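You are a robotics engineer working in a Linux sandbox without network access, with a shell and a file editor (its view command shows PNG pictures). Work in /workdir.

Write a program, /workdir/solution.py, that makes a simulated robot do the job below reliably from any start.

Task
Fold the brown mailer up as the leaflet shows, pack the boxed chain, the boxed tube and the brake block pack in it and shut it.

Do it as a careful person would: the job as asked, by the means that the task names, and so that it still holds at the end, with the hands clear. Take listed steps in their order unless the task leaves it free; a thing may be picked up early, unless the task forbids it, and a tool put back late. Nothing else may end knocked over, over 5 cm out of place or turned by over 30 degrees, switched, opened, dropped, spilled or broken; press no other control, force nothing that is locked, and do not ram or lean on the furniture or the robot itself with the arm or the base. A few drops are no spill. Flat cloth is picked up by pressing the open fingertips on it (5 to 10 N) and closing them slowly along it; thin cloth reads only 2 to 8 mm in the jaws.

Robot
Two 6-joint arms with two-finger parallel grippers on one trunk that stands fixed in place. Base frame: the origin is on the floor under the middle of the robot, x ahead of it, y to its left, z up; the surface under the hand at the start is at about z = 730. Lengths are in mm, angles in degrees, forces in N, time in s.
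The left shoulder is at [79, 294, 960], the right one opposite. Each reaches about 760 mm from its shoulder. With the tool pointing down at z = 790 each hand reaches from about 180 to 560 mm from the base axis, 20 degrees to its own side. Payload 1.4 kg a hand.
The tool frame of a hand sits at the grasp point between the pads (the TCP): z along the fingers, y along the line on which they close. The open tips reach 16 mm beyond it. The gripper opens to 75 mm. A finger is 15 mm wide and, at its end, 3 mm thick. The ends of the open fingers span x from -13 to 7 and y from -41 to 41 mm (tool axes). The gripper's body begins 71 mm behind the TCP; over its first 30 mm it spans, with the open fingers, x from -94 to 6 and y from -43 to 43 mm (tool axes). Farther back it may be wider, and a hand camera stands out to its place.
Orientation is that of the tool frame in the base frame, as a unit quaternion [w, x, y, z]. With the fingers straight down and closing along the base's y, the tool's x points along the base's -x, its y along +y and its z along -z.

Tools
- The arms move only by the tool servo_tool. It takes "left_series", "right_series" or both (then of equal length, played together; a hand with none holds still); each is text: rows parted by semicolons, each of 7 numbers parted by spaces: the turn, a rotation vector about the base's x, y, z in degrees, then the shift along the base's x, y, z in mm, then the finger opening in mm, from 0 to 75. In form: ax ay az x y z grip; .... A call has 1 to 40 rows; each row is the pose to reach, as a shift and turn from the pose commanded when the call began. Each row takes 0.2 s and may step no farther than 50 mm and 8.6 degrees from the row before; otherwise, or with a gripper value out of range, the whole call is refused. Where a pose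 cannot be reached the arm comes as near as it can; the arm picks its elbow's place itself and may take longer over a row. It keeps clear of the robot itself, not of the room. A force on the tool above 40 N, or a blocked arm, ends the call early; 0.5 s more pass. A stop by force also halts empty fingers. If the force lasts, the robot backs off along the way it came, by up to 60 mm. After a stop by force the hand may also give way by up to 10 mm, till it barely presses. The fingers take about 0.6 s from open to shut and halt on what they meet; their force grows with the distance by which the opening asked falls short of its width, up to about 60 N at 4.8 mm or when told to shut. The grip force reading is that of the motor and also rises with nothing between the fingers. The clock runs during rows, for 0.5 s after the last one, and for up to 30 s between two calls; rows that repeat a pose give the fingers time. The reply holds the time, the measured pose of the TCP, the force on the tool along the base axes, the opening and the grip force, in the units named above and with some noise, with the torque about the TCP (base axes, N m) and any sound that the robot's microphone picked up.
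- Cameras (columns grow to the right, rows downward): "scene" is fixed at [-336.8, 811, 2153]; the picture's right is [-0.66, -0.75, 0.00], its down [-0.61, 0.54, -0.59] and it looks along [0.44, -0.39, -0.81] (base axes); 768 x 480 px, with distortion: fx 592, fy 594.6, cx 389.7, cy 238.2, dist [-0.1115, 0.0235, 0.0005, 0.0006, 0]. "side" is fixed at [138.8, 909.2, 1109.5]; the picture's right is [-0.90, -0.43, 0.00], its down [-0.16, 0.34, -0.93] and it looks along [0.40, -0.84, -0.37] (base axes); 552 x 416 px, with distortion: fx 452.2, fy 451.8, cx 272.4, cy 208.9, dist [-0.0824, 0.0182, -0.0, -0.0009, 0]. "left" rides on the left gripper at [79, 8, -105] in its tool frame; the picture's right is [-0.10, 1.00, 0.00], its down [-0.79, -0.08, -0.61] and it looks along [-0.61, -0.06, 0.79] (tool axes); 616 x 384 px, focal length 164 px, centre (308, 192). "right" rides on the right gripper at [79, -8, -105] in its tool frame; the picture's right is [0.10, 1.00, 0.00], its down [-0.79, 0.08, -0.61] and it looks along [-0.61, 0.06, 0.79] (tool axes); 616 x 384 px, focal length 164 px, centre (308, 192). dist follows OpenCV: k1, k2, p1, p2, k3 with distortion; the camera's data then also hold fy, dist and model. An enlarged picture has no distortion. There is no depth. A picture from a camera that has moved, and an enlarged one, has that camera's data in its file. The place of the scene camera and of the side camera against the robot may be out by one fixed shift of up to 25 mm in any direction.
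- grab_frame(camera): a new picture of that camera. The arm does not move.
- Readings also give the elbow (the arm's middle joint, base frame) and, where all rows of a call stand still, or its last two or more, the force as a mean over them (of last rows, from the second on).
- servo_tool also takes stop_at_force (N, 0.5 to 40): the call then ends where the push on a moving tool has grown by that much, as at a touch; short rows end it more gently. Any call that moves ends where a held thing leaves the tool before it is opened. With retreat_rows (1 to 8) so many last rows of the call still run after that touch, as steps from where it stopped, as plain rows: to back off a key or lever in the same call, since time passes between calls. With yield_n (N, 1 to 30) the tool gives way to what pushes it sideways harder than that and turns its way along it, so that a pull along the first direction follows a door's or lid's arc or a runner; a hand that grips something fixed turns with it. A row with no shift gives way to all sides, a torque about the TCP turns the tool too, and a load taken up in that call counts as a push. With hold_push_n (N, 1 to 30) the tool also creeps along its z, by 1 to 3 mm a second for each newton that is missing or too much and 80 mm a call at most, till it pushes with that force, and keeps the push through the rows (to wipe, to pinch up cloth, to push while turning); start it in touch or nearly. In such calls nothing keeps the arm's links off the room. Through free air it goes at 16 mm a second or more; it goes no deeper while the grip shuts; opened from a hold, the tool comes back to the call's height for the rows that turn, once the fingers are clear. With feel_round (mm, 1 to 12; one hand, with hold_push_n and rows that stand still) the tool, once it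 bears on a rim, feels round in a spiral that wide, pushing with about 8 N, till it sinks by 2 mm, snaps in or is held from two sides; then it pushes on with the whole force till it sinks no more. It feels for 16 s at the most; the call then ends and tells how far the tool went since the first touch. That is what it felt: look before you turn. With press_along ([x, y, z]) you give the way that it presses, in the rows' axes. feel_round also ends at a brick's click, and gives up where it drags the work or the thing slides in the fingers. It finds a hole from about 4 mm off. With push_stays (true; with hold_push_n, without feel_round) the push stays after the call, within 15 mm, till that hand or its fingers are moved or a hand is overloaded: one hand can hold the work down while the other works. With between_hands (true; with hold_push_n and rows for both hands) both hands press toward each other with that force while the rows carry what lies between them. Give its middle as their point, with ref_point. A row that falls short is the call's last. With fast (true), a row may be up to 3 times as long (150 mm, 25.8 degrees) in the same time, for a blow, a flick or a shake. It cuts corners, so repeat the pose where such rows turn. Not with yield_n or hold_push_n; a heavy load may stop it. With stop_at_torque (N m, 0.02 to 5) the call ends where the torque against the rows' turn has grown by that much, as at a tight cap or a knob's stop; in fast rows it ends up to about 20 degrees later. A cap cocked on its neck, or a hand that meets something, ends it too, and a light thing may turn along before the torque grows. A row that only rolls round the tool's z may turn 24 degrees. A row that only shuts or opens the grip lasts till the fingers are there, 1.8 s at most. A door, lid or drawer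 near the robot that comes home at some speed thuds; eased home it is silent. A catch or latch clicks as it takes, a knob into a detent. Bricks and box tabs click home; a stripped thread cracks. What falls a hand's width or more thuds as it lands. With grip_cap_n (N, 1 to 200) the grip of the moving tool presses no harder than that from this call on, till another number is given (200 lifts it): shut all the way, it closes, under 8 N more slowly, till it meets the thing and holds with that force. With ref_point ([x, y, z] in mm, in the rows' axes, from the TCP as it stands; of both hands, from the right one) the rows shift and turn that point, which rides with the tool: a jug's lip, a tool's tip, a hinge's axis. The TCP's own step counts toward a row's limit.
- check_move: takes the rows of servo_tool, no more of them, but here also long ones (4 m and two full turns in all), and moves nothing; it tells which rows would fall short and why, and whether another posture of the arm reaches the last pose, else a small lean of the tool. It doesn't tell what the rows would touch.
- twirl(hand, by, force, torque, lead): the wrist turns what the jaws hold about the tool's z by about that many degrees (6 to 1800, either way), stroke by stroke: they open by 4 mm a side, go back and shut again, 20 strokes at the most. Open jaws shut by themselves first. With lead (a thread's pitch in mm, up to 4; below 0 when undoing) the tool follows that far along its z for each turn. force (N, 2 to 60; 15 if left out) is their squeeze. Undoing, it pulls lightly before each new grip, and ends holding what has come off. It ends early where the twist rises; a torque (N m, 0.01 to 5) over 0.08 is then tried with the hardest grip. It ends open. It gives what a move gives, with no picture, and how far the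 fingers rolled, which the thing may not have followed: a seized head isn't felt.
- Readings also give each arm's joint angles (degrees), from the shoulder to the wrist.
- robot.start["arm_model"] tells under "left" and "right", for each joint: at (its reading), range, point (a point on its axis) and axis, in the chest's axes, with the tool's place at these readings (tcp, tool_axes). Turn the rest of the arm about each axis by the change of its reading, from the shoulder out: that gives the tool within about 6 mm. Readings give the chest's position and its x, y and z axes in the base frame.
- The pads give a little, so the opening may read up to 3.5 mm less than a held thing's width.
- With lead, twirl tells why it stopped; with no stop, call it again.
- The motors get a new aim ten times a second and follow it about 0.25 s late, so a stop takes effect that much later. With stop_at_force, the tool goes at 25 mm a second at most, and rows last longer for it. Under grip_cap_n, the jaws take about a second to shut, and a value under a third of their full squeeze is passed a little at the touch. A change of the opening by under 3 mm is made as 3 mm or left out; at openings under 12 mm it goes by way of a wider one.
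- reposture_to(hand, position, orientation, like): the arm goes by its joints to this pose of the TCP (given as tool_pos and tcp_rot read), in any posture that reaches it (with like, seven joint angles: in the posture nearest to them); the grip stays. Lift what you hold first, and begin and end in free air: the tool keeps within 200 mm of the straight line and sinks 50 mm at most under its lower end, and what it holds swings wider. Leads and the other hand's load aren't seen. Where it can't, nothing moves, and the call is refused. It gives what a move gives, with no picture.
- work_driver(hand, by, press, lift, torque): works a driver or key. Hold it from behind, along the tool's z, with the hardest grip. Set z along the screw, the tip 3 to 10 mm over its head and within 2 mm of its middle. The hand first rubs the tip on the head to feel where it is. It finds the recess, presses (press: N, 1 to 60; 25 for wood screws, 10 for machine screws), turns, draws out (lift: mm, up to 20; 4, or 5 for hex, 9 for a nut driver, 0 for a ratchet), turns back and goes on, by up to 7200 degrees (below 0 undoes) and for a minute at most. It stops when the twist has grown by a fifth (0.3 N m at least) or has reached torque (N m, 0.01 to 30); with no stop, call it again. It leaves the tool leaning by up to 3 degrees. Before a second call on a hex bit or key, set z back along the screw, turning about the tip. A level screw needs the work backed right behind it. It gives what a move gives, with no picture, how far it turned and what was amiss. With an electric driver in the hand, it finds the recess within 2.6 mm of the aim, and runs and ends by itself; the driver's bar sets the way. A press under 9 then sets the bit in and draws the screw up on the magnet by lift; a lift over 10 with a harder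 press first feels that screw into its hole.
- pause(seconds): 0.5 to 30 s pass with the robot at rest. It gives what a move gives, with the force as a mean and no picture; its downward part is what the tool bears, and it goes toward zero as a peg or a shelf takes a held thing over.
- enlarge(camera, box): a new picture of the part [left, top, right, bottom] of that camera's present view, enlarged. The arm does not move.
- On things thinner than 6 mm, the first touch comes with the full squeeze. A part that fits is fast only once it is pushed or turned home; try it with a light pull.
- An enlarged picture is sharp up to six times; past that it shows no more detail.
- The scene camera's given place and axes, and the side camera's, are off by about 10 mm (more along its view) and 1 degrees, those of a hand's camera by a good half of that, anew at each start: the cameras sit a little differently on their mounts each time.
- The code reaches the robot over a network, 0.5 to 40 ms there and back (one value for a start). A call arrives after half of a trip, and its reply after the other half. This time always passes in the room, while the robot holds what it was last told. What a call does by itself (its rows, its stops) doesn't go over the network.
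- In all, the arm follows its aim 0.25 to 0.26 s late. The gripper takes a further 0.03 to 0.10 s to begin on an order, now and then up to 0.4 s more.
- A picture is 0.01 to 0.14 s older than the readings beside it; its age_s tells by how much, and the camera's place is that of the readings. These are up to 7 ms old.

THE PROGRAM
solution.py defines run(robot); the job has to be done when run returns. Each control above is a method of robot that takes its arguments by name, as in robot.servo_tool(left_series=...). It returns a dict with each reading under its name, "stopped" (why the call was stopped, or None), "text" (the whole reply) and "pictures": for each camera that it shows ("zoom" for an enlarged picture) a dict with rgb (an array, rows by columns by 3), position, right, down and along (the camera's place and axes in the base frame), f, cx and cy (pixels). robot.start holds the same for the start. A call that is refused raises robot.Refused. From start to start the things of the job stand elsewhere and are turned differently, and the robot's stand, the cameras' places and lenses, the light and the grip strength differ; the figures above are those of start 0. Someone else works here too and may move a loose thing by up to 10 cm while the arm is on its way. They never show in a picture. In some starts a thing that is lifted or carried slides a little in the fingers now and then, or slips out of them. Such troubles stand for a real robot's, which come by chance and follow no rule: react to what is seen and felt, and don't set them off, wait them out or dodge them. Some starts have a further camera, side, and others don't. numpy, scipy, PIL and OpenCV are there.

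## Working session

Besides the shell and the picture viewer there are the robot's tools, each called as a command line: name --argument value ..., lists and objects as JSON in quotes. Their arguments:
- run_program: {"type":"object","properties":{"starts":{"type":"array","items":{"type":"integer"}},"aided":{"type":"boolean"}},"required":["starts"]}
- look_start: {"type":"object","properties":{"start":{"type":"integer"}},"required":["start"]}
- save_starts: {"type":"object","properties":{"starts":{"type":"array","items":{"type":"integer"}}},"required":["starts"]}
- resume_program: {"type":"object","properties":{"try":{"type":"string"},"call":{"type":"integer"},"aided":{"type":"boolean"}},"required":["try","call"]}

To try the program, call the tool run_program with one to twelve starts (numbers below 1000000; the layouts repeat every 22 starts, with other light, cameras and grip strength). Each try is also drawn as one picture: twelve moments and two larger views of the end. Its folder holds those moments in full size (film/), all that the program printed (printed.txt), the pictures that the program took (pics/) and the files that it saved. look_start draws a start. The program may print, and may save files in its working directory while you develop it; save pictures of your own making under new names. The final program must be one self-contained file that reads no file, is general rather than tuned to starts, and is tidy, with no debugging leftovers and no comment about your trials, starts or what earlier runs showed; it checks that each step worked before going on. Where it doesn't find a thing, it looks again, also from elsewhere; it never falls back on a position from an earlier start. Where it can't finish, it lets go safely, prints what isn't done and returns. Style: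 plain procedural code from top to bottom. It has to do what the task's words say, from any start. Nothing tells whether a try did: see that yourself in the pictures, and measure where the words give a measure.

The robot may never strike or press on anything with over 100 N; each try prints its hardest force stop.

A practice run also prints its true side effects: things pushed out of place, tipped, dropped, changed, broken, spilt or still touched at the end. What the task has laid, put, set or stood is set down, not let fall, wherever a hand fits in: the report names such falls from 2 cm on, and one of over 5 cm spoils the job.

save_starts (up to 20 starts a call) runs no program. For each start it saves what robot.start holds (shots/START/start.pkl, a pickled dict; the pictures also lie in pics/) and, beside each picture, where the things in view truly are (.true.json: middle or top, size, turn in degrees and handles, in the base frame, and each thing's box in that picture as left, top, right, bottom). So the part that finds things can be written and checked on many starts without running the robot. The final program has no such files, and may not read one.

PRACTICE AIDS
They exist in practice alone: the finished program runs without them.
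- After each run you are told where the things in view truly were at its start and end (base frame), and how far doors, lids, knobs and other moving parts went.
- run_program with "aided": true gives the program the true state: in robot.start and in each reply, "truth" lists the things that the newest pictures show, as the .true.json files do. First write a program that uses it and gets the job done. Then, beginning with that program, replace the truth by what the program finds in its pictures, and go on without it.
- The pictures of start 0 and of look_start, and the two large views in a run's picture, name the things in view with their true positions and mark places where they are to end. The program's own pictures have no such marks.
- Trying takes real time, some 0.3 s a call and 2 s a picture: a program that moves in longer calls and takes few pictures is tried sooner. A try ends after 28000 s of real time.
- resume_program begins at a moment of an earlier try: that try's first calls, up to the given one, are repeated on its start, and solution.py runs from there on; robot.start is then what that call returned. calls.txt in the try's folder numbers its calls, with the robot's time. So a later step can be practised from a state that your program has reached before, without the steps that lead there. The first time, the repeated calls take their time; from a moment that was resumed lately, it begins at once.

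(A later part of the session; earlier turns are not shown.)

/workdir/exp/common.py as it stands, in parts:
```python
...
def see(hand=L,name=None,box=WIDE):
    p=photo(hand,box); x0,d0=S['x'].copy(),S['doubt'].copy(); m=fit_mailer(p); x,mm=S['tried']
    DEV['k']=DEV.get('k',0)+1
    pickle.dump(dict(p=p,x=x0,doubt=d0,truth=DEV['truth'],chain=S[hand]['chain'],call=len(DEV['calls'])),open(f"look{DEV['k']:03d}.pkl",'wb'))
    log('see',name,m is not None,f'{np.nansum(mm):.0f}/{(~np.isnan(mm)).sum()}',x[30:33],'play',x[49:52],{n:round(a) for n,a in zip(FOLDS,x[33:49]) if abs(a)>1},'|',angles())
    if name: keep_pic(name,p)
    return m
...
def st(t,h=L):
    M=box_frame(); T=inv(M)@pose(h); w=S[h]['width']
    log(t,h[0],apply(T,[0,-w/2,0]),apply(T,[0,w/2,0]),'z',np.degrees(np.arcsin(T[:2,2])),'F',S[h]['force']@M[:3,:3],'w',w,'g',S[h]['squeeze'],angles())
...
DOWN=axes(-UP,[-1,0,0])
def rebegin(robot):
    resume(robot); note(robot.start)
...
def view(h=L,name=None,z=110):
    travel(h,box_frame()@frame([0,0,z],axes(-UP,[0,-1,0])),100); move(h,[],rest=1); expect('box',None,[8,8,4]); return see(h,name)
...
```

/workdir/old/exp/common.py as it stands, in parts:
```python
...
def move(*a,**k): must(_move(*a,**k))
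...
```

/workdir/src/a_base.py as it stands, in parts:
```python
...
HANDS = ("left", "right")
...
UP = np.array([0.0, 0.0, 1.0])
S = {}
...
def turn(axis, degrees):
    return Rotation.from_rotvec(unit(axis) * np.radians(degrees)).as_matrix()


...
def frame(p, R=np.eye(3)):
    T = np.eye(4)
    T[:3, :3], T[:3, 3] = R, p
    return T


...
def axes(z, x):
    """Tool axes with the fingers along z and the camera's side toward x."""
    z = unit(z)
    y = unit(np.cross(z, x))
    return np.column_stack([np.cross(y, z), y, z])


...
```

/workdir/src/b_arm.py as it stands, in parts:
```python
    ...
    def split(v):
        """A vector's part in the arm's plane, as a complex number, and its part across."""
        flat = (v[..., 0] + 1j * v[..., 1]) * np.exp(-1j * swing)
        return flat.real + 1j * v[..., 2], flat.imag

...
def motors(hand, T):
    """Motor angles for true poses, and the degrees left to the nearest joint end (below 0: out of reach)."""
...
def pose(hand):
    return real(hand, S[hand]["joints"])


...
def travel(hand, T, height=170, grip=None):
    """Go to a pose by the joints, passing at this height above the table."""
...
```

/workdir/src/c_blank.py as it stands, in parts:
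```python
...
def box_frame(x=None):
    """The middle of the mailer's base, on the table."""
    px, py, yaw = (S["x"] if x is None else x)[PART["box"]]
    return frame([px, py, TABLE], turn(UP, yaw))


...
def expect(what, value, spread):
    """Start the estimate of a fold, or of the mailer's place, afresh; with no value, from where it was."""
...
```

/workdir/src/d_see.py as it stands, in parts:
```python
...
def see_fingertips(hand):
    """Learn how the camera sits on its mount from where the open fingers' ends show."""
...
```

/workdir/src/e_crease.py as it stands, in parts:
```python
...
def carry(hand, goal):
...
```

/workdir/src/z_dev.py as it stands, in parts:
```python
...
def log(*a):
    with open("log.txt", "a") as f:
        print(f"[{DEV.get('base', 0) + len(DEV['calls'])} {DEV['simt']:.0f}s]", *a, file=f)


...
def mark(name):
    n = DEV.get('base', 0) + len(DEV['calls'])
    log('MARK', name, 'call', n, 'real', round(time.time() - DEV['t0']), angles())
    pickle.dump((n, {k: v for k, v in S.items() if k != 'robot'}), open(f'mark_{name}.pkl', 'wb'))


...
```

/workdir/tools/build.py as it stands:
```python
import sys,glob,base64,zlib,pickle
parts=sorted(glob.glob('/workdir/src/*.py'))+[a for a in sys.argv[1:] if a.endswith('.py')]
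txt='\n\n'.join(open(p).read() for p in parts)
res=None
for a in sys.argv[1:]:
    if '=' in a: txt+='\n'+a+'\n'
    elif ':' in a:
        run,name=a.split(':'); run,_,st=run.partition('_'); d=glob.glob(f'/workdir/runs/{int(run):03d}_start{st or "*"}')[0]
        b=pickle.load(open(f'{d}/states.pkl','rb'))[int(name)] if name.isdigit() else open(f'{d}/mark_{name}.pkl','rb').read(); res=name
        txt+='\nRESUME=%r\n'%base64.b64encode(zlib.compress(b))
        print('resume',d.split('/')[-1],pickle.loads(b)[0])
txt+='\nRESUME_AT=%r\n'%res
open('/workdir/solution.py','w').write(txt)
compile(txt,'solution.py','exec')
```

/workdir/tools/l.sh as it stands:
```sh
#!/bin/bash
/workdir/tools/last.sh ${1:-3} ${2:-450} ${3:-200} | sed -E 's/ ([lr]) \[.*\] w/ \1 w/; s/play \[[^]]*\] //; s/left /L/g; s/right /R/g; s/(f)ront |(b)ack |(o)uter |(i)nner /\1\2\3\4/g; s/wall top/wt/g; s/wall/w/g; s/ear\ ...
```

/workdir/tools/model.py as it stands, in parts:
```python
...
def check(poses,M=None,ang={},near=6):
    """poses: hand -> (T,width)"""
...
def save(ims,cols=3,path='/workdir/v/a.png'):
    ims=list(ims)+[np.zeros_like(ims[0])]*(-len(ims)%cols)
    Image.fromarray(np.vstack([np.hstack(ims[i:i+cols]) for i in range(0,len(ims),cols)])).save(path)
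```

```bash
cd /workdir; cat tools/lib.py tools/model.py tools/f2.py tools/last.sh tools/mont.py; cat shots/0/pics/*scene*.true.json | head -c 3500; ls runs/047_start0 | head -50
```

```text
import glob,pickle,json,sys
for _p in sorted(glob.glob('/workdir/src/*.py')): exec(compile(open(_p).read(),_p,'exec'))
class FakeRobot:
    def __init__(s,n): s.start=pickle.load(open(f'/workdir/shots/{n}/start.pkl','rb'))
def truth_of(n):
    T={}
    for f in glob.glob(f'/workdir/shots/{n}/pics/*.true.json'):
        for t in json.load(open(f))['things']: T[t['name']]=t
    return T
def log(*a): print(*a)
# offline geometry: hand/arm/box clouds, clearances, drawing. exec after lib.py
from scipy.spatial import cKDTree
from PIL import Image
sn=lambda a:np.sin(np.radians(a)); cs=lambda a:np.cos(np.radians(a))
FH=[0,25,45,58,68,87]; FX=[-7,-28,-47,-66,-92,-94]; FT=[3,8,15,21,25,25]
def hand_boxes(w,hand):
    B=[]
    for s in (1,-1):
        for i in range(len(FH)-2):
            B.append([[x,s*(w/2+t*k),-h] for h,xl,t in zip(FH[i:i+2],FX[i:i+2],FT[i:i+2]) for x in (xl,6) for k in (0,1)])
    box=lambda x,y,z:[[a,b,c] for c in z for a in x for b in y]
    yy=max(43,w/2+25)
    B.append(box((-94,6),(-yy,yy),(-68,-87))); B.append(box((-94,6),(-43,43),(-87,-117)))
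    B.append(box((-70,-16),(-27,27),(-117,-215)))
    c=8 if hand=='left' else -8
    B.append(box((63,95),(c-14,c+14),(-105,-137)))
    B.append([[x,c*k+y,z+dz] for x,z,k in ((-15,-165,0),(70,-125,1)) for dz in (-5,5) for y in (-5,5)])
    return np.array(B,float)
def fill(b,step=6):
    b=b.reshape(2,2,2,3); n=[int(np.ceil(np.linalg.norm(np.take(b,1,a)-np.take(b,0,a),axis=-1).max()/step))+1 for a in range(3)]
    g=np.stack(np.meshgrid(*[np.linspace(0,1,k) for k in n],indexing='ij'),-1).reshape(-1,3); g=g[((g==0)|(g==1)).any(1)]
    W=np.stack([1-g,g],-1); return np.einsum('ni,nj,nk,ijkc->nc',W[:,0],W[:,1],W[:,2],b)
_HC={}
def hand_cloud(w,hand):
    k=(round(w),hand)
    if k not in _HC: _HC[k]=np.vstack([fill(b,5 if i<8 else 9) for i,b in enumerate(hand_boxes(w,hand))])
    return _HC[k]
def arm_caps(hand,q):
    T,P,A=forward(S[hand]['chain'],q)
    return [(P[1],P[2],38),(P[2],P[2],50),(P[2]+.25*(P[3]-P[2]),P[3],36),(P[3],P[4]+15*A[4],34)]
def cap_balls(C): return np.array([[*(a+(b-a)*t),r] for a,b,r in C for t in np.linspace(0,1,2+int(np.linalg.norm(b-a)/15))])
AB=lambda n:n.upper() if n in('lid','base') else ''.join(w[0] for w in n.split()).upper()
def setf(**k):
    for n in FOLDS: expect(n,k.get(AB(n),0),1)
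def box_polys(M=None,ang=None): return {AB(n):(F,PANELS[n][3]) for n,F in panel_frames().items()}
def poly_dist(F,poly,X):
    L=apply(inv(F),X); a=poly; e=np.roll(poly,-1,0)-a; r=L[:,None,:2]-a
    t=np.clip((r*e).sum(-1)/(e*e).sum(-1),0,1); d=np.linalg.norm(r-t[...,None]*e,axis=-1).min(1)
    c=e[:,0]*r[...,1]-e[:,1]*r[...,0]; d[(c>=0).all(1)|(c<=0).all(1)]=0
    return np.hypot(d,L[:,2])-1.5
def solve(hand,T): return motors(hand,T)
def check(poses,M=None,ang={},near=6):
    """poses: hand -> (T,width)"""
    txt=[];C={};Bl={}
    for h,(T,w) in poses.items():
        q,m=solve(h,T); C[h]=apply(T,hand_cloud(w,h)); Bl[h]=cap_balls(arm_caps(h,q))
        s=f"{h[0]} m{m:.0f} q{q.round().astype(int).tolist()} low{C[h][:,2].min()-730:.0f}"
        X=np.vstack([np.c_[C[h],np.zeros(len(C[h]))],Bl[h][-8:]]); d=(np.hypot(np.maximum(X[:,0]-140,0),np.maximum(abs(X[:,2]-885)-12,0))-X[:,3]).min()
        if d<25: s+=f' PLATE{d:.0f}'
        if M is not None:
            s+=''.join(f' {n}:{d:.0f}' for n,(F,p) in box_polys(M,ang).items() if (d:=poly_dist(F,p,C[h]).min())<near)
        txt.append(s)
    if len(C)==2:
        tl,tr=cKDTree(C['left']),cKDTree(C['right']); l,r=Bl['left'],Bl['right']
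        d=min(tl.query(C['right'])[0].min(),(tl.query(r[:,:3])[0]-r[:,3]).min(),(tr.query(l[:,:3])[0]-l[:,3]).min(),(np.linalg.norm(l[:,None,:3]-r[:,:3],axis=-1)-l[:,3:]-r[:,3]).min())
        txt.append(f'GAP{d:.0f}')
    return ' | '.join(txt)
def draw(poses,M=None,ang={},eye=(-0.5,1,0.6),at=None,scale=1.0,size=(480,400),cam=None,img=None):
    at=M[:3,3]+[0,0,80] if at is None else np.array(at); f=-unit(eye); r=unit(np.cross(f,UP if abs(f[2])<.99 else [1,0,0])); d=np.cross(f,r)
    def pr(X):
        X=np.asarray(X,float)
        if cam is not None:
            D=X-cam['position']; z=D@cam['along']; return np.stack([cam['cx']+cam['f']*(D@cam['right'])/z,cam['cy']+cam['f']*(D@cam['down'])/z],-1),z
        return np.stack([(X-at)@r*scale+size[0]/2,(X-at)@d*scale+size[1]/2],-1),(X-at)@f
    im=np.full((size[1],size[0],3),255,np.uint8) if img is None else img.copy(); Z=np.full(im.shape[:2],1e9); faces=[]
    if M is not None:
        for n,(F,p) in box_polys(M,ang).items(): faces.append((apply(F,np.c_[p,np.zeros(len(p))]),(215,165,105)))
    for h,(T,w) in poses.items():
        for b in hand_boxes(w,h):
            b=apply(T,b)
            for k in ((0,1,3,2),(4,5,7,6),(0,1,5,4),(2,3,7,6),(0,2,6,4),(1,3,7,5)): faces.append((b[list(k)],(120,150,220) if h=='left' else (130,200,130)))
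    yy,xx=np.mgrid[:im.shape[0],:im.shape[1]]
    for X,c in faces:
        p,z=pr(X); ip=[np.round(p*16).astype(np.int32)]
        if img is not None: cv2.polylines(im,ip,True,(255,255,0) if c[0]>200 else (0,255,255),1,cv2.LINE_AA,4); continue
        m=np.zeros(im.shape[:2],np.uint8); cv2.fillPoly(m,ip,1,shift=4); cv2.polylines(m,ip,True,2,1,shift=4); k=m>0
        co=np.linalg.lstsq(np.c_[p,np.ones(len(p))],z,rcond=None)[0]; zz=np.clip(co[0]*xx[k]+co[1]*yy[k]+co[2],z.min(),z.max())-(m[k]==2)*.7
        n=np.cross(X[1]-X[0],X[2]-X[0]); sh=.6+.4*abs(n@unit([.3,.5,.8]))/(np.linalg.norm(n)+1e-9)
        ok=zz<Z[k]; Y,Xx=yy[k][ok],xx[k][ok]; Z[Y,Xx]=zz[ok]; im[Y,Xx]=np.where((m[k][ok]==2)[:,None],40,np.array(c)*sh)
    for h,(T,w) in poses.items():
        for b in cap_balls(arm_caps(h,solve(h,T)[0]))[::2]:
            p,z=pr(b[:3]); cv2.circle(im,tuple(np.round(p).astype(int).tolist()),int(b[3]*(scale if cam is None else cam['f']/z)),(150,150,150),1,cv2.LINE_AA)
    return im
def save(ims,cols=3,path='/workdir/v/a.png'):
    ims=list(ims)+[np.zeros_like(ims[0])]*(-len(ims)%cols)
    Image.fromarray(np.vstack([np.hstack(ims[i:i+cols]) for i in range(0,len(ims),cols)])).save(path)
exec(open('/workdir/tools/lib.py').read()); exec(open('/workdir/tools/model.py').read())
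begin(FakeRobot(0)); L,R=HANDS
def room(h,P): return motors(h,np.array(P))[1].min()
UPF=dict(FW=79,BW=90,LFE=89,RFE=89,LBE=90,RBE=90,LOW=49,ROW=49,LLW=19,RLW=19,LIW=6,RIW=6)
if __name__=='__main__':
  setf(**UPF)
  for x,y in ((340,130),(340,200),(400,130),(400,200),(450,130),(450,200)):
   for yaw in (-35,-50,-65):
    expect('box',(x,y,yaw),1)
    lo=[t for t in range(-60,60,5) if room(L,[beside(-1,95,80,35,t)])>3]
    o=[lo[0],lo[-1]]+[room(R,[beside(1,95,14,32,t),beside(1,95,14,32,t)@frame([0,0,-40])]) for t in (38,45)]+[room(L,[T for T,w in roll_rows(-1,49,t)]) for t in (25,35)]+[room(R,[T for T,w in roll_rows(1,49,t)]) for t in (30,40)]+[room(L,[T for T,w in roll_rows(1,49,t)]) for t in (25,35)]+[room(R,[beside(1,0,0,10,t),beside(1,0,0,90,t)]) for t in (25,35)]
    print(x,y,yaw,np.round(o).astype(int))
  expect('box',(380,170,-50),1); M=box_frame(); ims=[]
  H=(beside(1,95,14,32,40),3); rows=roll_rows(-1,49,28)
  for i,(a,top) in ((0,(49,6)),(11,(90,45)),(18,(90,89)),(25,(90,134)),(31,(90,172))):
    setf(**dict(UPF,LOW=a,LWT=top/2,LIW=top/2)); P={L:rows[i],R:H}; print(check(P,M))
#!/bin/bash
cd /workdir; d=$(ls -d runs/* | tail -1); echo $d; cat $d/log.txt | cut -c1-600 | tail -${3:-200}; ls $d/s[0-9]*.png >/dev/null 2>&1 && python3 tools/mont.py v/a.png ${1:-3} ${2:-500} $d/s[0-9]*.png
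import sys
from PIL import Image, ImageDraw
# usage: mont.py out cols width files...
out=sys.argv[1]; cols=int(sys.argv[2]); w=int(sys.argv[3]); fs=sys.argv[4:]
ims=[Image.open(f).convert('RGB') for f in fs]
ims=[i.resize((w,int(i.height*w/i.width)),Image.LANCZOS) for i in ims]
h=max(i.height for i in ims); rows=(len(ims)+cols-1)//cols
M=Image.new('RGB',(cols*w,rows*h))
for k,i in enumerate(ims):
    d=ImageDraw.Draw(i); t='/'.join(fs[k].split('/')[-3:]); d.rectangle([0,0,6*len(t)+4,11],fill=(0,0,0)); d.text((2,0),t,fill=(255,255,0))
    M.paste(i,((k%cols)*w,(k//cols)*h))
M.save(out)
{"time_s": 0.0, "things": [{"name": "brown mailer", "centre": [407.0, 270.0, 731.0], "size": [196.0, 118.0, 3.0], "yaw": -61.0, "tilt": 0, "foot_top_z": [730.0, 733.0], "box": [343, 225, 406, 290]}, {"name": "boxed chain", "centre": [454.0, -181.0, 749.0], "size": [88.0, 52.0, 20.0], "yaw": -156.0, "tilt": 0, "foot_top_z": [739.0, 759.0], "box": [461, 154, 490, 178]}, {"name": "brown mailer inside", "top": [410.0, 272.0, 733.0], "size": [152.0, 91.0], "yaw": -61.0}, {"name": "boxed tube", "centre": [486.0, -257.0, 755.0], "size": [92.0, 44.0, 32.0], "yaw": -159.0, "tilt": 0, "foot_top_z": [739.0, 771.0], "box": [467, 137, 500, 159]}, {"name": "brake block pack", "centre": [424.0, -111.0, 748.0], "size": [74.0, 36.0, 18.0], "yaw": -157.0, "tilt": 0, "foot_top_z": [739.0, 757.0], "box": [467, 176, 479, 192]}, {"name": "brown mailer front wall", "centre": [329.0, 226.0, 731.0], "moves": "turns", "axis": [-0.49, 0.87, 0.0], "pivot": [355.0, 241.0, 731.0], "now": 0.0, "shut_open": [90.0, 0.0], "box": [383, 236, 426, 296]}, {"name": "brown mailer right front ear", "centre": [389.0, 121.0, 731.0], "handles": [[402.0, 105.0, 731.0]], "moves": "turns", "axis": [-0.87, -0.49, 0.0], "pivot": [374.0, 143.0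, 731.0], "now": -0.0, "shut_open": [90.0, 0.0], "box": [407, 222, 427, 242]}, {"name": "bicycle spares board", "centre": [455.0, -183.0, 734.0], "size": [130.0, 240.0, 9.0], "yaw": -157.0, "tilt": 0, "foot_top_z": [730.0, 739.0], "box": [440, 137, 506, 202]}, {"name": "brown mailer right outer wall", "centre": [470.0, 157.0, 731.0], "moves": "turns", "axis": [-0.87, -0.49, 0.0], "pivot": [455.0, 184.0, 731.0], "now": -0.0, "shut_open": [90.0, 0.0], "box": [369, 209, 413, 236]}, {"name": "brown mailer left front ear", "centre": [271.0, 333.0, 731.0], "handles": [[264.0, 353.0, 731.0]], "moves": "turns", "axis": [0.87, 0.49, 0.0], "pivot": [282.0, 309.0, 731.0], "now": -0.0, "shut_open": [90.0, 0.0], "box": [377, 289, 403, 310]}, {"name": "brown mailer right wall top", "centre": [486.0, 127.0, 731.0], "moves": "turns", "axis": [-0.87, -0.49, 0.0], "pivot": [484.0, 130.0, 731.0], "now": 0.0, "shut_open": [90.0, 0.0], "box": [377, 208, 412, 219]}, {"name": "brown mailer back wall", "centre": [485.0, 313.0, 731.0], "moves": "turns", "axis": [0.49, -0.87, 0.0], "pivot": [458.0, 298.0, 731.0], "now": -0.0, "shut_open": [90.0, 0.0], "box": [323, 220, 368, 277]}, {"name": "brown mailer right inner wall", "centre": [502.0, 98.0, 731.0], "handles": [[513.0, 79.0, 731.0]], "moves": "turns", "axis": [-0.87, -0.49, 0.0], "pivot": [488.0, 124.0, 731.0], "now": 0.0, "shut_open": [90.0, 0.0], "box": [377, 200, 418, 218]}, {"name": "brown mailer left outer wall", "centre": [344.0, 382.0, 731.0], "moves": "turns", "axis": [0.87, 0.49, 0.0], "pivot": [359.0, 356.0, 731.0], "now": -0.0, "shut_open": [90.0, 0.0], "box": [334, 278, 383, 309]}, {"name": "brown mailer right back ear", "centre": [543.0, 207.0, 731.0], "handles": [[549.0, 187.0, 731.0]], "moves": "turns", "axis": [-0.87, -0.49, 0.0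], "pivot": [532.0, 231.0, 731.0], "now": 0.0, "shut_open": [90.0, 0.0], "box": [350, 207, 373, 225]}, {"name": "brown mailer left wall top", "centre": [328.0, 412.0, 731.0], "moves": "turns", "axis": [0.87, 0.49, 0.0], "pivot": [329.0, 409.0, 731.0], "now": 0.0, "shut_open": [90.0, 0.0], "box": [335, 296, 373, 310]}]}calls.pkl
calls.txt
film
film.png
log.txt
look001.pkl
look002.pkl
look003.pkl
look004.pkl
look005.pkl
look006.pkl
mark_ears.pkl
mark_sides.pkl
mark_tipped.pkl
pics
printed.txt
s00_tip.png
s01_tipped.png
s02_tip.png
s03_tipped.png
s04_over.png
s05_raised.png
s06_side.png
s07_raised.png
s08_side.png
solution.py
states.pkl
```

View /workdir/start0/pics/000_side.png

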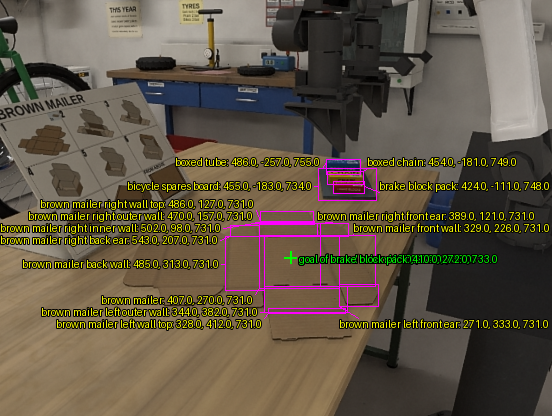

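```bash
cd /workdir; tools/l.sh 3 450 12
```

```text
runs/047_start0
[229 552s] see None True 84/100 [339.8 296.5 -87.3] {fw:79, Lfe:89, Lbe:92, Low:35, Llid wing:6, Rfe:88, Rbe:90, Row:32, Rwt:3, Riw:3, Rlid wing:19} | M344,297,732,-88,t0 FW=78 LBE=90 LFE=88 LOW=33 RBE=93 RFE=88 ROW=32
[229 552s] MARK ears call 229 real 267 M344,297,732,-88,t0 FW=78 LBE=90 LFE=88 LOW=33 RBE=93 RFE=88 ROW=32
[234 561s] grab l w 2.1 g 60.7 M340,300,732,-88,t0 FW=78 LBE=90 LFE=88 LIW=13 LLW=5 LOW=35 LWT=11 RFE=88
[235 566s] raised l w 2.0 g 60.0 M342,301,732,-87,t1 FW=78 LBE=90 LFE=89 LIW=17 LLW=5 LOW=88 LWT=15 RBE=93 RFE=88 ROW=31
[237 577s] held l w 2.0 g 60.4 M342,302,732,-87,t1 FW=78 LBE=90 LFE=89 LIW=17 LLW=5 LOW=89 LWT=14 RBE=93 RFE=88 ROW=31
[243 584s] see side True 88/101 [337.4 301.2 -87.2] {fw:79, Lfe:89, Lbe:92, Low:50, Lwt:3, Liw:7, Llid wing:5, Rfe:88, Rbe:93, Row:31, Rwt:3, Riw:4, Rlid wing:19} | M341,302,732,-88,t0 FW=78 LBE=90 LFE=89 LIW=7 LOW=49 RBE=93 RFE=88 ROW=31
[248 598s] grab l w 2.3 g 24.1 M335,301,732,-87,t0 FW=78 LFE=89 RBE=93 RFE=88 RIW=13 ROW=32 RWT=12
[249 603s] raised l w 2.3 g 24.3 M337,300,733,-87,t1 FW=78 LBE=90 LFE=89 LOW=48 RBE=93 RFE=90 RIW=15 ROW=90 RWT=14
[251 614s] held l w 2.3 g 23.9 M337,300,733,-87,t1 FW=78 LBE=90 LFE=89 LOW=48 RBE=93 RFE=90 RIW=15 ROW=90 RWT=14
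[257 621s] see side True 91/108 [333.7 295.9 -87.2] {fw:79, Lfe:89, Lbe:91, Low:49, Lwt:2, Liw:8, Llid wing:5, Rfe:88, Rbe:93, Row:49, Rwt:3, Riw:5, Rlid wing:19} | M338,297,732,-87,t0 FW=78 LBE=90 LFE=89 LIW=7 LOW=48 RBE=93 RFE=89 ROW=50
[257 621s] MARK sides call 257 real 358 M338,297,732,-87,t0 FW=78 LBE=90 LFE=89 LIW=7 LOW=48 RBE=93 RFE=89 ROW=50
[257 621s] real time 358.2207074165344
```

View /workdir/v/a.png

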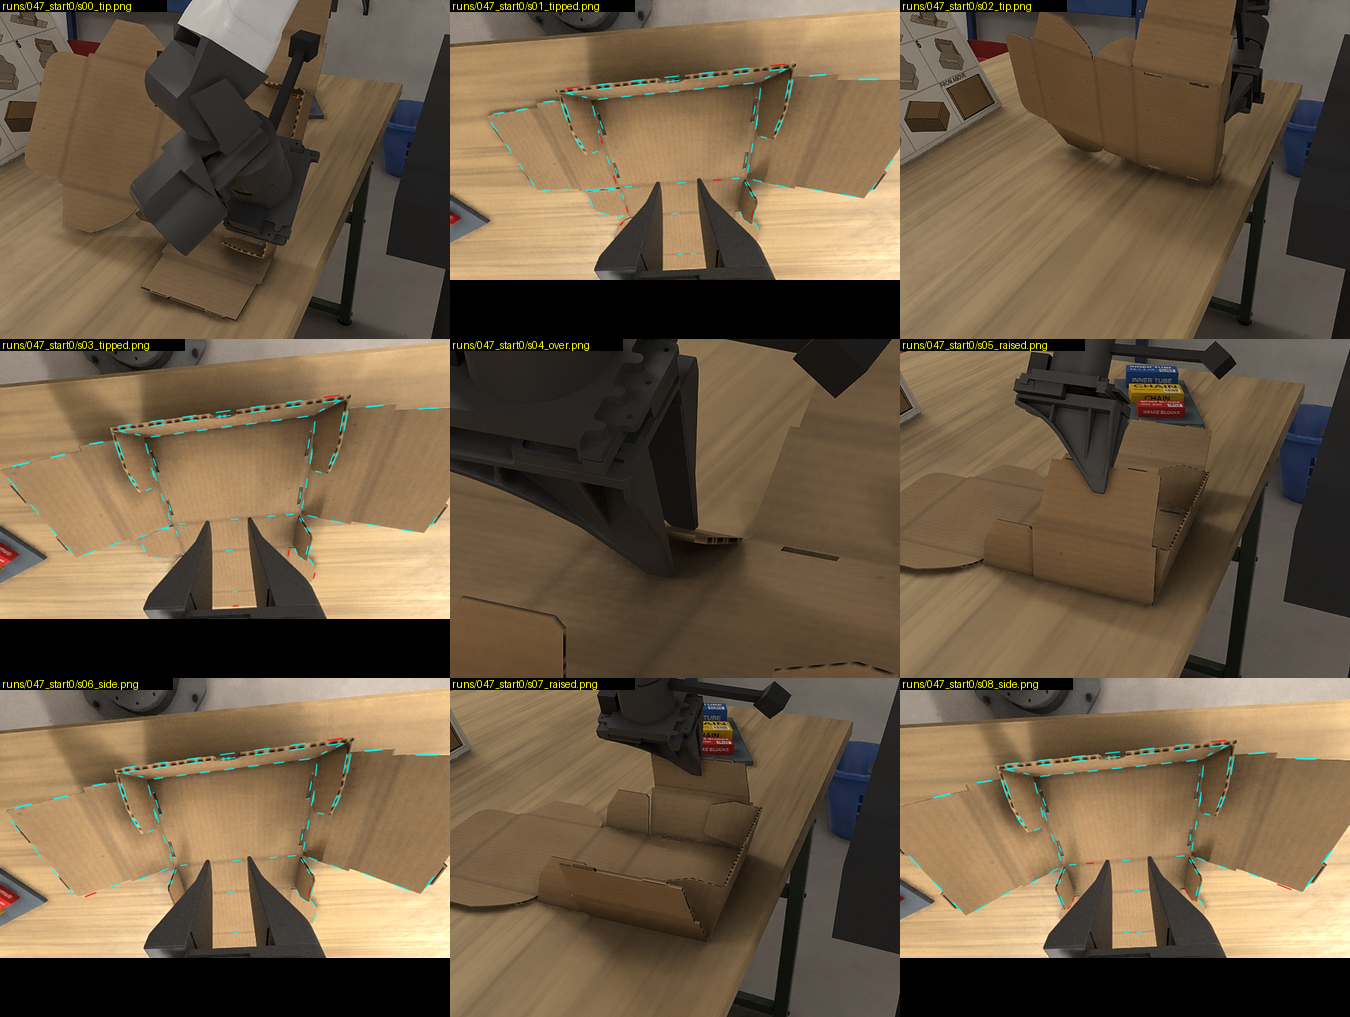

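```bash
cd /workdir; cat > exp/e18.py <<'E'
R='right'
def park(h):
    s=1 if h==L else -1
    travel(h,frame([290,s*400,930],turn(UP,s*20)@DOWN),190)
def rlooks():
    B=box_frame()
    for u,v,z,t,l,r in ((0,-110,130,15,0,0),(0,-60,120,25,0,0),(90,-70,140,15,0,60),(-70,-70,140,25,0,-55),(60,-110,110,15,25,0),(-60,-110,110,20,-25,0),(0,-130,110,42,0,0),(0,-150,110,0,0,0)):
        yield B@frame([u,v,z],turn([0,1,0],l)@turn([1,0,0],t)@turn(UP,r)@axes(-UP,[0,-1,0]))
def main(robot):
    rebegin(robot)
    carry(L,(410,150,-60)); view(name='W'); mark('W')
    park(L)
    for i,T in enumerate(rlooks()):
        if i==0: travel(R,T,170); move(R,[],rest=2); log('tips',see_fingertips(R))
        else: move(R,[T],rest=3)
        see(R,f'r{i}')
    log(S['x'][15:30]); mark('rcal')
E
cat > tools/f3.py <<'E'
exec(open('/workdir/tools/f2.py').read().split("if __name__")[0]); exec(open('/workdir/exp/common.py').read()); exec(open('/workdir/exp/e18.py').read())
expect('box',(410,150,-60),1)
print([round(motors(R,T)[1]) for T in rlooks()])
E
python3 tools/f3.py; python3 tools/build.py exp/common.py exp/e18.py 47:sides
```

```text
[33, 38, 34, 34, 56, -28, 47, 19]
resume 047_start0 257
```

```bash
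cd /workdir; sed -i 's/(60,-110,110,15,25,0),(-60,-110,110,20,-25,0)/(60,-110,110,15,25,0),(0,-150,110,25,-20,0)/' exp/e18.py; python3 tools/f3.py; python3 tools/build.py exp/common.py exp/e18.py 47:sides
```

```text
[33, 38, 34, 34, 56, 38, 47, 19]
resume 047_start0 257
```

resume_program --try "047_start0" --call 257 --aided true

```text
start 0: the program ran to its end; ended at 632 s after 5 calls; force stops 0; side effects: spares mailer front is still touched; picture: runs/048_start0/film.png
truly, at the start (base frame, mm): brown mailer middle [407.0, 270.0, 731.0], turned -61.0 degrees; boxed chain middle [454.0, -181.0, 749.0], turned -156.0 degrees; brown mailer inside top [410.0, 272.0, 733.0], turned -61.0 degrees; boxed tube middle [486.0, -257.0, 755.0], turned -159.0 degrees; brake block pack middle [424.0, -111.0, 748.0], turned -157.0 degrees; brown mailer front wall middle [329.0, 226.0, 731.0], turned to 0.0 degrees (shut 90.0, open 0.0); brown mailer right front ear middle [389.0, 121.0, 731.0], turned to -0.0 degrees (shut 90.0, open 0.0); bicycle spares board middle [455.0, -183.0, 734.0], turned -157.0 degrees; brown mailer right outer wall middle [470.0, 157.0, 731.0], turned to -0.0 degrees (shut 90.0, open 0.0); brown mailer left front ear middle [271.0, 333.0, 731.0], turned to -0.0 degrees (shut 90.0, open 0.0); brown mailer right wall top middle [486.0, 127.0, 731.0], turned to 0.0 degrees (shut 90.0, open 0.0); brown mailer back wall middle [485.0, 313.0, 731.0], turned to -0.0 degrees (shut 90.0, open 0.0); brown mailer right inner wall middle [502.0, 98.0, 731.0], turned to 0.0 degrees (shut 90.0, open 0.0); brown mailer left outer wall middle [344.0, 382.0, 731.0], turned to -0.0 degrees (shut 90.0, open 0.0); brown mailer right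 back ear middle [543.0, 207.0, 731.0], turned to 0.0 degrees (shut 90.0, open 0.0); brown mailer left wall top middle [328.0, 412.0, 731.0], turned to 0.0 degrees (shut 90.0, open 0.0)
truly, at the end (base frame, mm): brown mailer middle [403.0, 173.0, 737.0], turned -63.0 degrees; boxed chain middle [454.0, -181.0, 749.0], turned -156.0 degrees; brown mailer inside top [407.0, 175.0, 738.0], turned -63.0 degrees; boxed tube middle [486.0, -257.0, 755.0], turned -159.0 degrees; brake block pack middle [424.0, -111.0, 748.0], turned -157.0 degrees; brown mailer front wall middle [346.0, 143.0, 768.0], turned to 76.6 degrees (shut 90.0, open 0.0); brown mailer right front ear middle [412.0, 69.0, 771.0], turned to 88.2 degrees (shut 90.0, open 0.0); brown mailer right outer wall middle [458.0, 67.0, 758.0], turned to 48.2 degrees (shut 90.0, open 0.0); brown mailer right wall top middle [469.0, 47.0, 783.0], turned to 1.1 degrees (shut 90.0, open 0.0); brown mailer right inner wall middle [479.0, 29.0, 810.0], turned to 4.7 degrees (shut 90.0, open 0.0); brown mailer left front ear middle [325.0, 239.0, 774.0], turned to 88.9 degrees (shut 90.0, open 0.0); brown mailer right back ear middle [525.0, 130.0, 760.0], turned to 92.8 degrees (shut 90.0, open 0.0); brown mailer back wall middle [483.0, 214.0, 735.0], turned to 0.4 degrees (shut 90.0, open 0.0); brown mailer left outer wall middle [350.0, 279.0, 762.0], turned to 47.7 degrees (shut 90.0, open 0.0); brown mailer left wall top middle [340.0, 299.0, 787.0], turned to 1.2 degrees (shut 90.0, open 0.0); brown mailer left back ear middle [439.0, 298.0, 763.0], turned to 89.5 degrees (shut 90.0, open 0.0)
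truly, parts that move: brown mailer front wall turns from 90 (shut) to 0 (open) degrees: 0 at the start, 0 to 92.3 on the way, 76.6 at the end; brown mailer right front ear turns from 90 (shut) to 0 (open) degrees: -0 at the start, -0 to 89.7 on the way, 88.2 at the end; brown mailer right outer wall turns from 90 (shut) to 0 (open) degrees: -0 at the start, -0 to 90.1 on the way, 48.2 at the end; brown mailer left front ear turns from 90 (shut) to 0 (open) degrees: -0 at the start, -0 to 89.2 on the way, 88.9 at the end; brown mailer right wall top turns from 90 (shut) to 0 (open) degrees: 0 at the start, 0 to 14.1 on the way, 1.1 at the end; brown mailer back wall turns from 90 (shut) to 0 (open) degrees: -0 at the start, -0.1 to 6.9 on the way, 0.4 at the end; brown mailer right inner wall turns from 90 (shut) to 0 (open) degrees: 0 at the start, 0 to 15.4 on the way, 4.7 at the end; brown mailer left outer wall turns from 90 (shut) to 0 (open) degrees: -0 at the start, -0 to 88.6 on the way, 47.7 at the end
```

```bash
cd /workdir; tools/l.sh 3 450 30
```

```text
runs/048_start0
[257 621s] room 15 (45, 1, 20)
[261 628s] take l w 2.3 g 60.1 M341,297,732,-88,t0 FW=78 LBE=90 LFE=89 LOW=48 RBE=93 RFE=88 RIW=5 ROW=48
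[262 632s] NOTE Lhand out of reach, approached as far as the arm can row 16 (row 16:the arm would meet the other arm; short by 8.0 mm and 1.0 degrees)
[262 632s]   File "solution.py", line 905, in main
    carry(L,(410,150,-60)); view(name=W); mark(W)
  File "solution.py", line 703, in carry
    move(hand, [frame(5 * UP) @ T for T in path], speed=100)
  File "solution.py", line 235, in move
    raise RuntimeError(why)
RuntimeError:row 16 (row 16:the arm would meet the other arm; short by 8.0 mm and 1.0 degrees)
[262 632s] real time 267.256210565567
```

View /workdir/v/a.png

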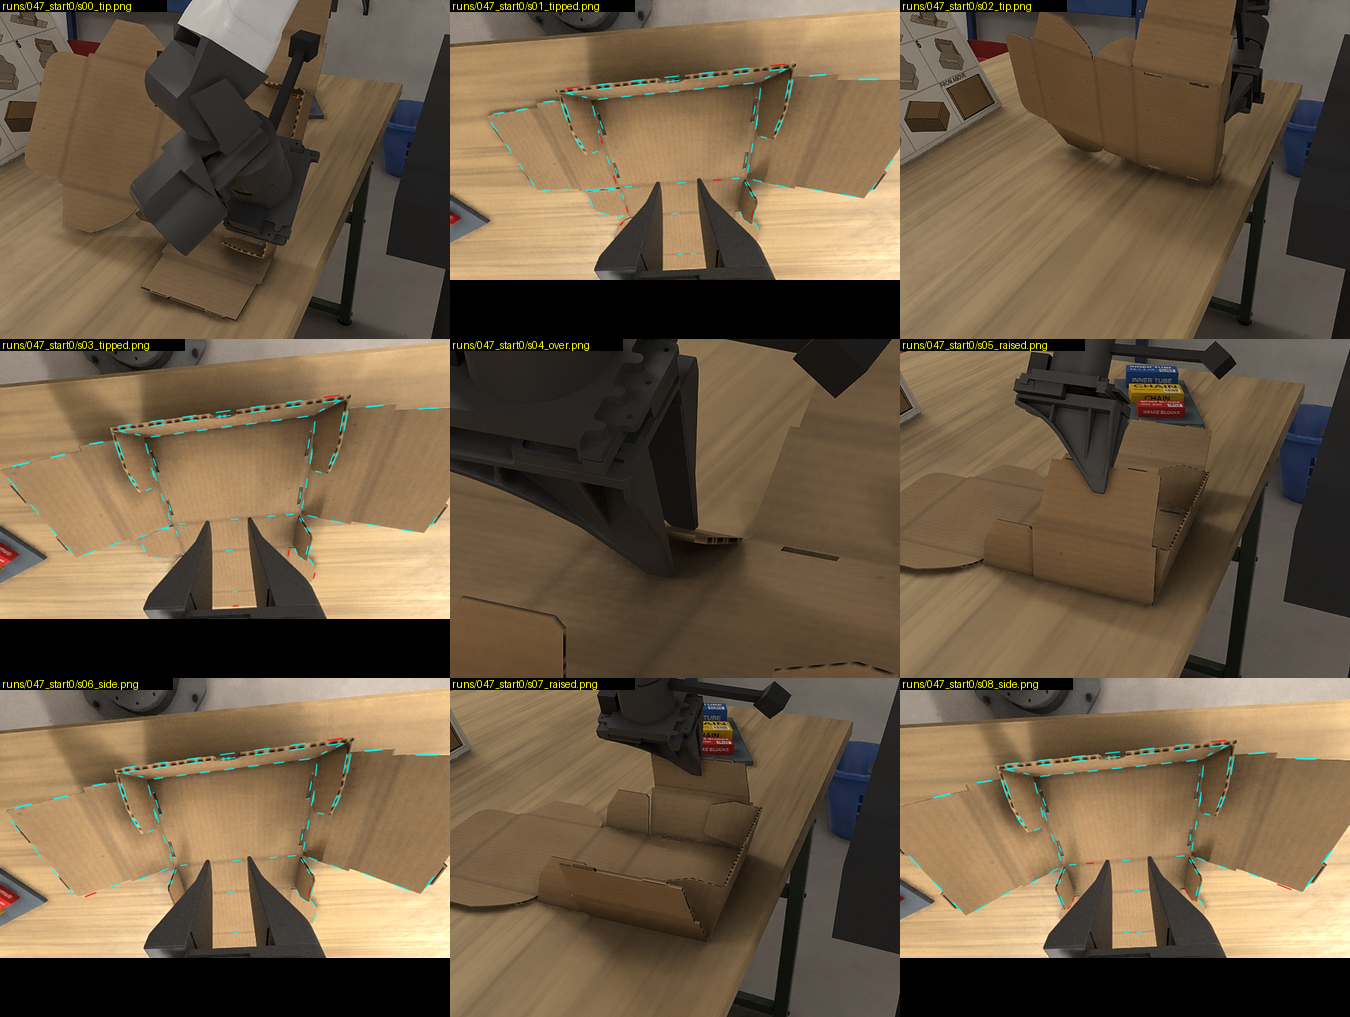

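```bash
cd /workdir; cat > tools/last.sh <<'E'
#!/bin/bash
cd /workdir; d=${RUN:-$(ls -d runs/* | tail -1)}; echo $d; cat $d/log.txt | cut -c1-600 | tail -${3:-200}
if ls $d/s[0-9]*.png >/dev/null 2>&1; then python3 tools/mont.py v/a.png ${1:-3} ${2:-500} $d/s[0-9]*.png; else python3 -c "from PIL import Image; Image.new('RGB',(8,8)).save('v/a.png')"; fi
E
cat > tools/gap.py <<'E'
exec(open('/workdir/tools/lib.py').read()); exec(open('/workdir/tools/model.py').read())
d=sorted(glob.glob('/workdir/runs/*'))[-1]; st=pickle.load(open(d+'/states.pkl','rb')); S.update(pickle.loads(st[max(st)])[1])
print(check({h:(pose(h),S[h]['width']) for h in HANDS},box_frame()))
E
python3 tools/gap.py; sed -i 's/^    carry(L,(410/    park(R); carry(L,(410/' exp/e18.py; python3 tools/build.py exp/common.py exp/e18.py 47:sides
```

```text
l m20 q[45, 56, 72, 68, 110, -14] low44 | r m16 q[24, 24, 83, 72, 90, 23] low198 | GAP16
resume 047_start0 257
```

resume_program --try "047_start0" --call 257 --aided true

```text
start 0: the program ran to its end; ended at 676 s after 32 calls; force stops 0; side effects: none; picture: runs/049_start0/film.png
truly, at the start (base frame, mm): brown mailer middle [407.0, 270.0, 731.0], turned -61.0 degrees; boxed chain middle [454.0, -181.0, 749.0], turned -156.0 degrees; brown mailer inside top [410.0, 272.0, 733.0], turned -61.0 degrees; boxed tube middle [486.0, -257.0, 755.0], turned -159.0 degrees; brake block pack middle [424.0, -111.0, 748.0], turned -157.0 degrees; brown mailer front wall middle [329.0, 226.0, 731.0], turned to 0.0 degrees (shut 90.0, open 0.0); brown mailer right front ear middle [389.0, 121.0, 731.0], turned to -0.0 degrees (shut 90.0, open 0.0); bicycle spares board middle [455.0, -183.0, 734.0], turned -157.0 degrees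; brown mailer right outer wall middle [470.0, 157.0, 731.0], turned to -0.0 degrees (shut 90.0, open 0.0); brown mailer left front ear middle [271.0, 333.0, 731.0], turned to -0.0 degrees (shut 90.0, open 0.0); brown mailer right wall top middle [486.0, 127.0, 731.0], turned to 0.0 degrees (shut 90.0, open 0.0); brown mailer back wall middle [485.0, 313.0, 731.0], turned to -0.0 degrees (shut 90.0, open 0.0); brown mailer right inner wall middle [502.0, 98.0, 731.0], turned to 0.0 degrees (shut 90.0, open 0.0); brown mailer left outer wall middle [344.0, 382.0, 731.0], turned to -0.0 degrees (shut 90.0, open 0.0); brown mailer right back ear middle [543.0, 207.0, 731.0], turned to 0.0 degrees (shut 90.0, open 0.0); brown mailer left wall top middle [328.0, 412.0, 731.0], turned to 0.0 degrees (shut 90.0, open 0.0)
truly, at the end (base frame, mm): brown mailer middle [417.0, 155.0, 732.0], turned -60.0 degrees; boxed chain middle [454.0, -181.0, 749.0], turned -156.0 degrees; brown mailer inside top [421.0, 157.0, 733.0], turned -60.0 degrees; boxed tube middle [486.0, -257.0, 755.0], turned -159.0 degrees; brake block pack middle [424.0, -111.0, 748.0], turned -157.0 degrees; brown mailer front wall middle [360.0, 123.0, 761.0], turned to 77.3 degrees (shut 90.0, open 0.0); brown mailer left front ear middle [336.0, 218.0, 766.0], turned to 88.9 degrees (shut 90.0, open 0.0); brown mailer right front ear middle [430.0, 51.0, 766.0], turned to 86.0 degrees (shut 90.0, open 0.0); brown mailer left inner wall middle [338.0, 295.0, 806.0], turned to 6.8 degrees (shut 90.0, open 0.0); brown mailer left wall top middle [347.0, 278.0, 779.0], turned to 1.2 degrees (shut 90.0, open 0.0); brown mailer left outer wall middle [359.0, 258.0, 754.0], turned to 47.5 degrees (shut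 90.0, open 0.0); brown mailer right outer wall middle [476.0, 51.0, 754.0], turned to 47.7 degrees (shut 90.0, open 0.0); brown mailer right wall top middle [487.0, 32.0, 779.0], turned to 1.1 degrees (shut 90.0, open 0.0); brown mailer right inner wall middle [497.0, 14.0, 806.0], turned to 4.6 degrees (shut 90.0, open 0.0); brown mailer back wall middle [495.0, 199.0, 732.0], turned to -0.0 degrees (shut 90.0, open 0.0); brown mailer left back ear middle [447.0, 281.0, 758.0], turned to 89.5 degrees (shut 90.0, open 0.0)
truly, parts that move: brown mailer front wall turns from 90 (shut) to 0 (open) degrees: 0 at the start, 0 to 78.5 on the way, 77.3 at the end; brown mailer right front ear turns from 90 (shut) to 0 (open) degrees: -0 at the start, -0 to 88.7 on the way, 86 at the end; brown mailer right outer wall turns from 90 (shut) to 0 (open) degrees: -0 at the start, -0 to 50.4 on the way, 47.7 at the end; brown mailer left front ear turns from 90 (shut) to 0 (open) degrees: -0 at the start, -0 to 88.9 on the way, 88.9 at the end; brown mailer right wall top turns from 90 (shut) to 0 (open) degrees: 0 at the start, 0 to 1.4 on the way, 1.1 at the end; brown mailer back wall turns from 90 (shut) to 0 (open) degrees: -0 at the start, -0 to 0.2 on the way, -0 at the end; brown mailer right inner wall turns from 90 (shut) to 0 (open) degrees: 0 at the start, 0 to 4.8 on the way, 4.6 at the end; brown mailer left outer wall turns from 90 (shut) to 0 (open) degrees: -0 at the start, -0 to 47.8 on the way, 47.5 at the end
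```

```bash
cd /workdir; tools/l.sh 3 450 30
```

```text
runs/049_start0
[258 624s] room 15 (45, 1, 20)
[262 631s] take l w 2.3 g 59.8 M342,297,732,-87,t0 FW=77 LBE=90 LFE=89 LOW=48 RBE=93 RFE=88 RIW=5 ROW=48
[270 642s] see W True 80/100 [413.5 151.6 -60.3] {fw:79, Lfe:89, Lbe:91, Low:49, Lwt:2, Liw:8, Llid wing:5, Rfe:88, Rbe:93, Row:49, Rwt:4, Riw:5, Rlid wing:19} | M417,155,732,-60,t0 FW=77 LBE=90 LFE=89 LIW=7 LOW=48 RBE=93 RFE=86 ROW=48
[270 642s] MARK W call 270 real 34 M417,155,732,-60,t0 FW=77 LBE=90 LFE=89 LIW=7 LOW=48 RBE=93 RFE=86 ROW=48
[274 651s] tips False
[275 651s] see r0 True 50/71 [413.  151.3 -60.4] {fw:79, Lfe:89, Lbe:91, Low:49, Lwt:2, Liw:8, Llid wing:4, Rfe:88, Rbe:93, Row:49, Rwt:2, Riw:5, Rlid wing:19} | M417,155,732,-60,t0 FW=77 LFE=89 LIW=7 LOW=48 RBE=93 RFE=86 RIW=5 ROW=48
[277 654s] see r1 True 71/93 [413.3 151.4 -60.4] {fw:79, Lfe:89, Lbe:91, Low:48, Lwt:3, Liw:7, Llid wing:4, Rfe:88, Rbe:93, Row:49, Riw:6, Rlid wing:19} | M417,155,732,-60,t0 FW=77 LBE=90 LFE=89 LIW=7 LOW=48 RFE=86 RIW=5 ROW=48
[279 657s] see r2 True 83/103 [413.6 151.5 -60.3] {fw:79, Lfe:89, Lbe:91, Low:48, Lwt:3, Liw:7, Llid wing:4, Rfe:88, Rbe:93, Row:49, Rwt:2, Riw:3} | M417,155,732,-60,t0 FW=77 LFE=89 LIW=7 LOW=48 RBE=93 RFE=86 RIW=5 ROW=48
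[281 663s] see r3 True 68/91 [413.5 151.5 -60.3] {fw:79, Lfe:89, Lbe:91, Low:48, Lwt:3, Liw:5, Llid wing:4, Rfe:88, Rbe:93, Row:49, Rwt:2, Riw:3} | M417,155,732,-60,t0 FW=77 LBE=90 LFE=89 LIW=7 LOW=48 RFE=86 RIW=5 ROW=48
[283 667s] see r4 True 50/71 [414.2 152.1 -60.1] {fw:79, Lfe:89, Lbe:91, Low:48, Lwt:3, Liw:5, Llid wing:4, Rfe:88, Rbe:93, Row:49, Rwt:1, Riw:4} | M417,155,732,-60,t0 FW=77 LFE=89 LIW=7 LOW=48 RBE=93 RFE=86 RIW=5 ROW=48
[285 670s] see r5 True 37/60 [413.9 152.  -60.2] {fw:79, Lfe:89, Lbe:91, Low:48, Lwt:3, Liw:5, Llid wing:4, Rfe:88, Rbe:93, Row:49, Rwt:1, Riw:4} | M417,155,732,-60,t0 FW=77 LBE=90 LFE=89 LIW=7 LOW=48 RFE=86 RIW=5 ROW=48
[287 673s] see r6 True 39/66 [413.8 151.8 -60.3] {fw:79, Lfe:89, Lbe:91, Low:48, Lwt:3, Liw:5, Llid wing:4, Rfe:88, Rbe:93, Row:49, Riw:5} | M417,155,732,-60,t0 FW=77 LFE=89 LIW=7 LOW=48 RBE=93 RFE=86 RIW=5 ROW=48
[289 676s] see r7 True 29/43 [413.8 151.8 -60.3] {fw:79, Lfe:89, Lbe:91, Low:48, Lwt:3, Liw:5, Llid wing:4, Rfe:88, Rbe:93, Row:49, Riw:4} | M417,155,732,-60,t0 FW=77 LBE=90 LFE=89 LIW=7 LOW=48 RFE=86 RIW=5 ROW=48
[289 676s] [ 0.1  1.1 -0.8  1.   0.  -3.2 -6.2 -3.4 -0.1 -0.1 -0.7 -0.6 -1.7 -1.7 -1.3]
[289 676s] MARK rcal call 289 real 67 M417,155,732,-60,t0 FW=77 LBE=90 LFE=89 LIW=7 LOW=48 RFE=86 RIW=5 ROW=48
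[289 676s] real time 66.96939492225647
```

```bash
cd /workdir; ls runs/049_start0/pics | head -20; python3 tools/mont.py v/a.png 3 450 $(ls runs/049_start0/pics/*zoom*.png | sed -n 2p) runs/049_start0/s0[1247]*.png runs/049_start0/s00*.png
```

```text
309_zoom.json
309_zoom.png
322_zoom.json
322_zoom.png
326_zoom.json
326_zoom.png
327_zoom.json
327_zoom.png
329_zoom.json
329_zoom.png
332_zoom.json
332_zoom.png
334_zoom.json
334_zoom.png
336_zoom.json
336_zoom.png
338_zoom.json
338_zoom.png
340_zoom.json
340_zoom.png
```

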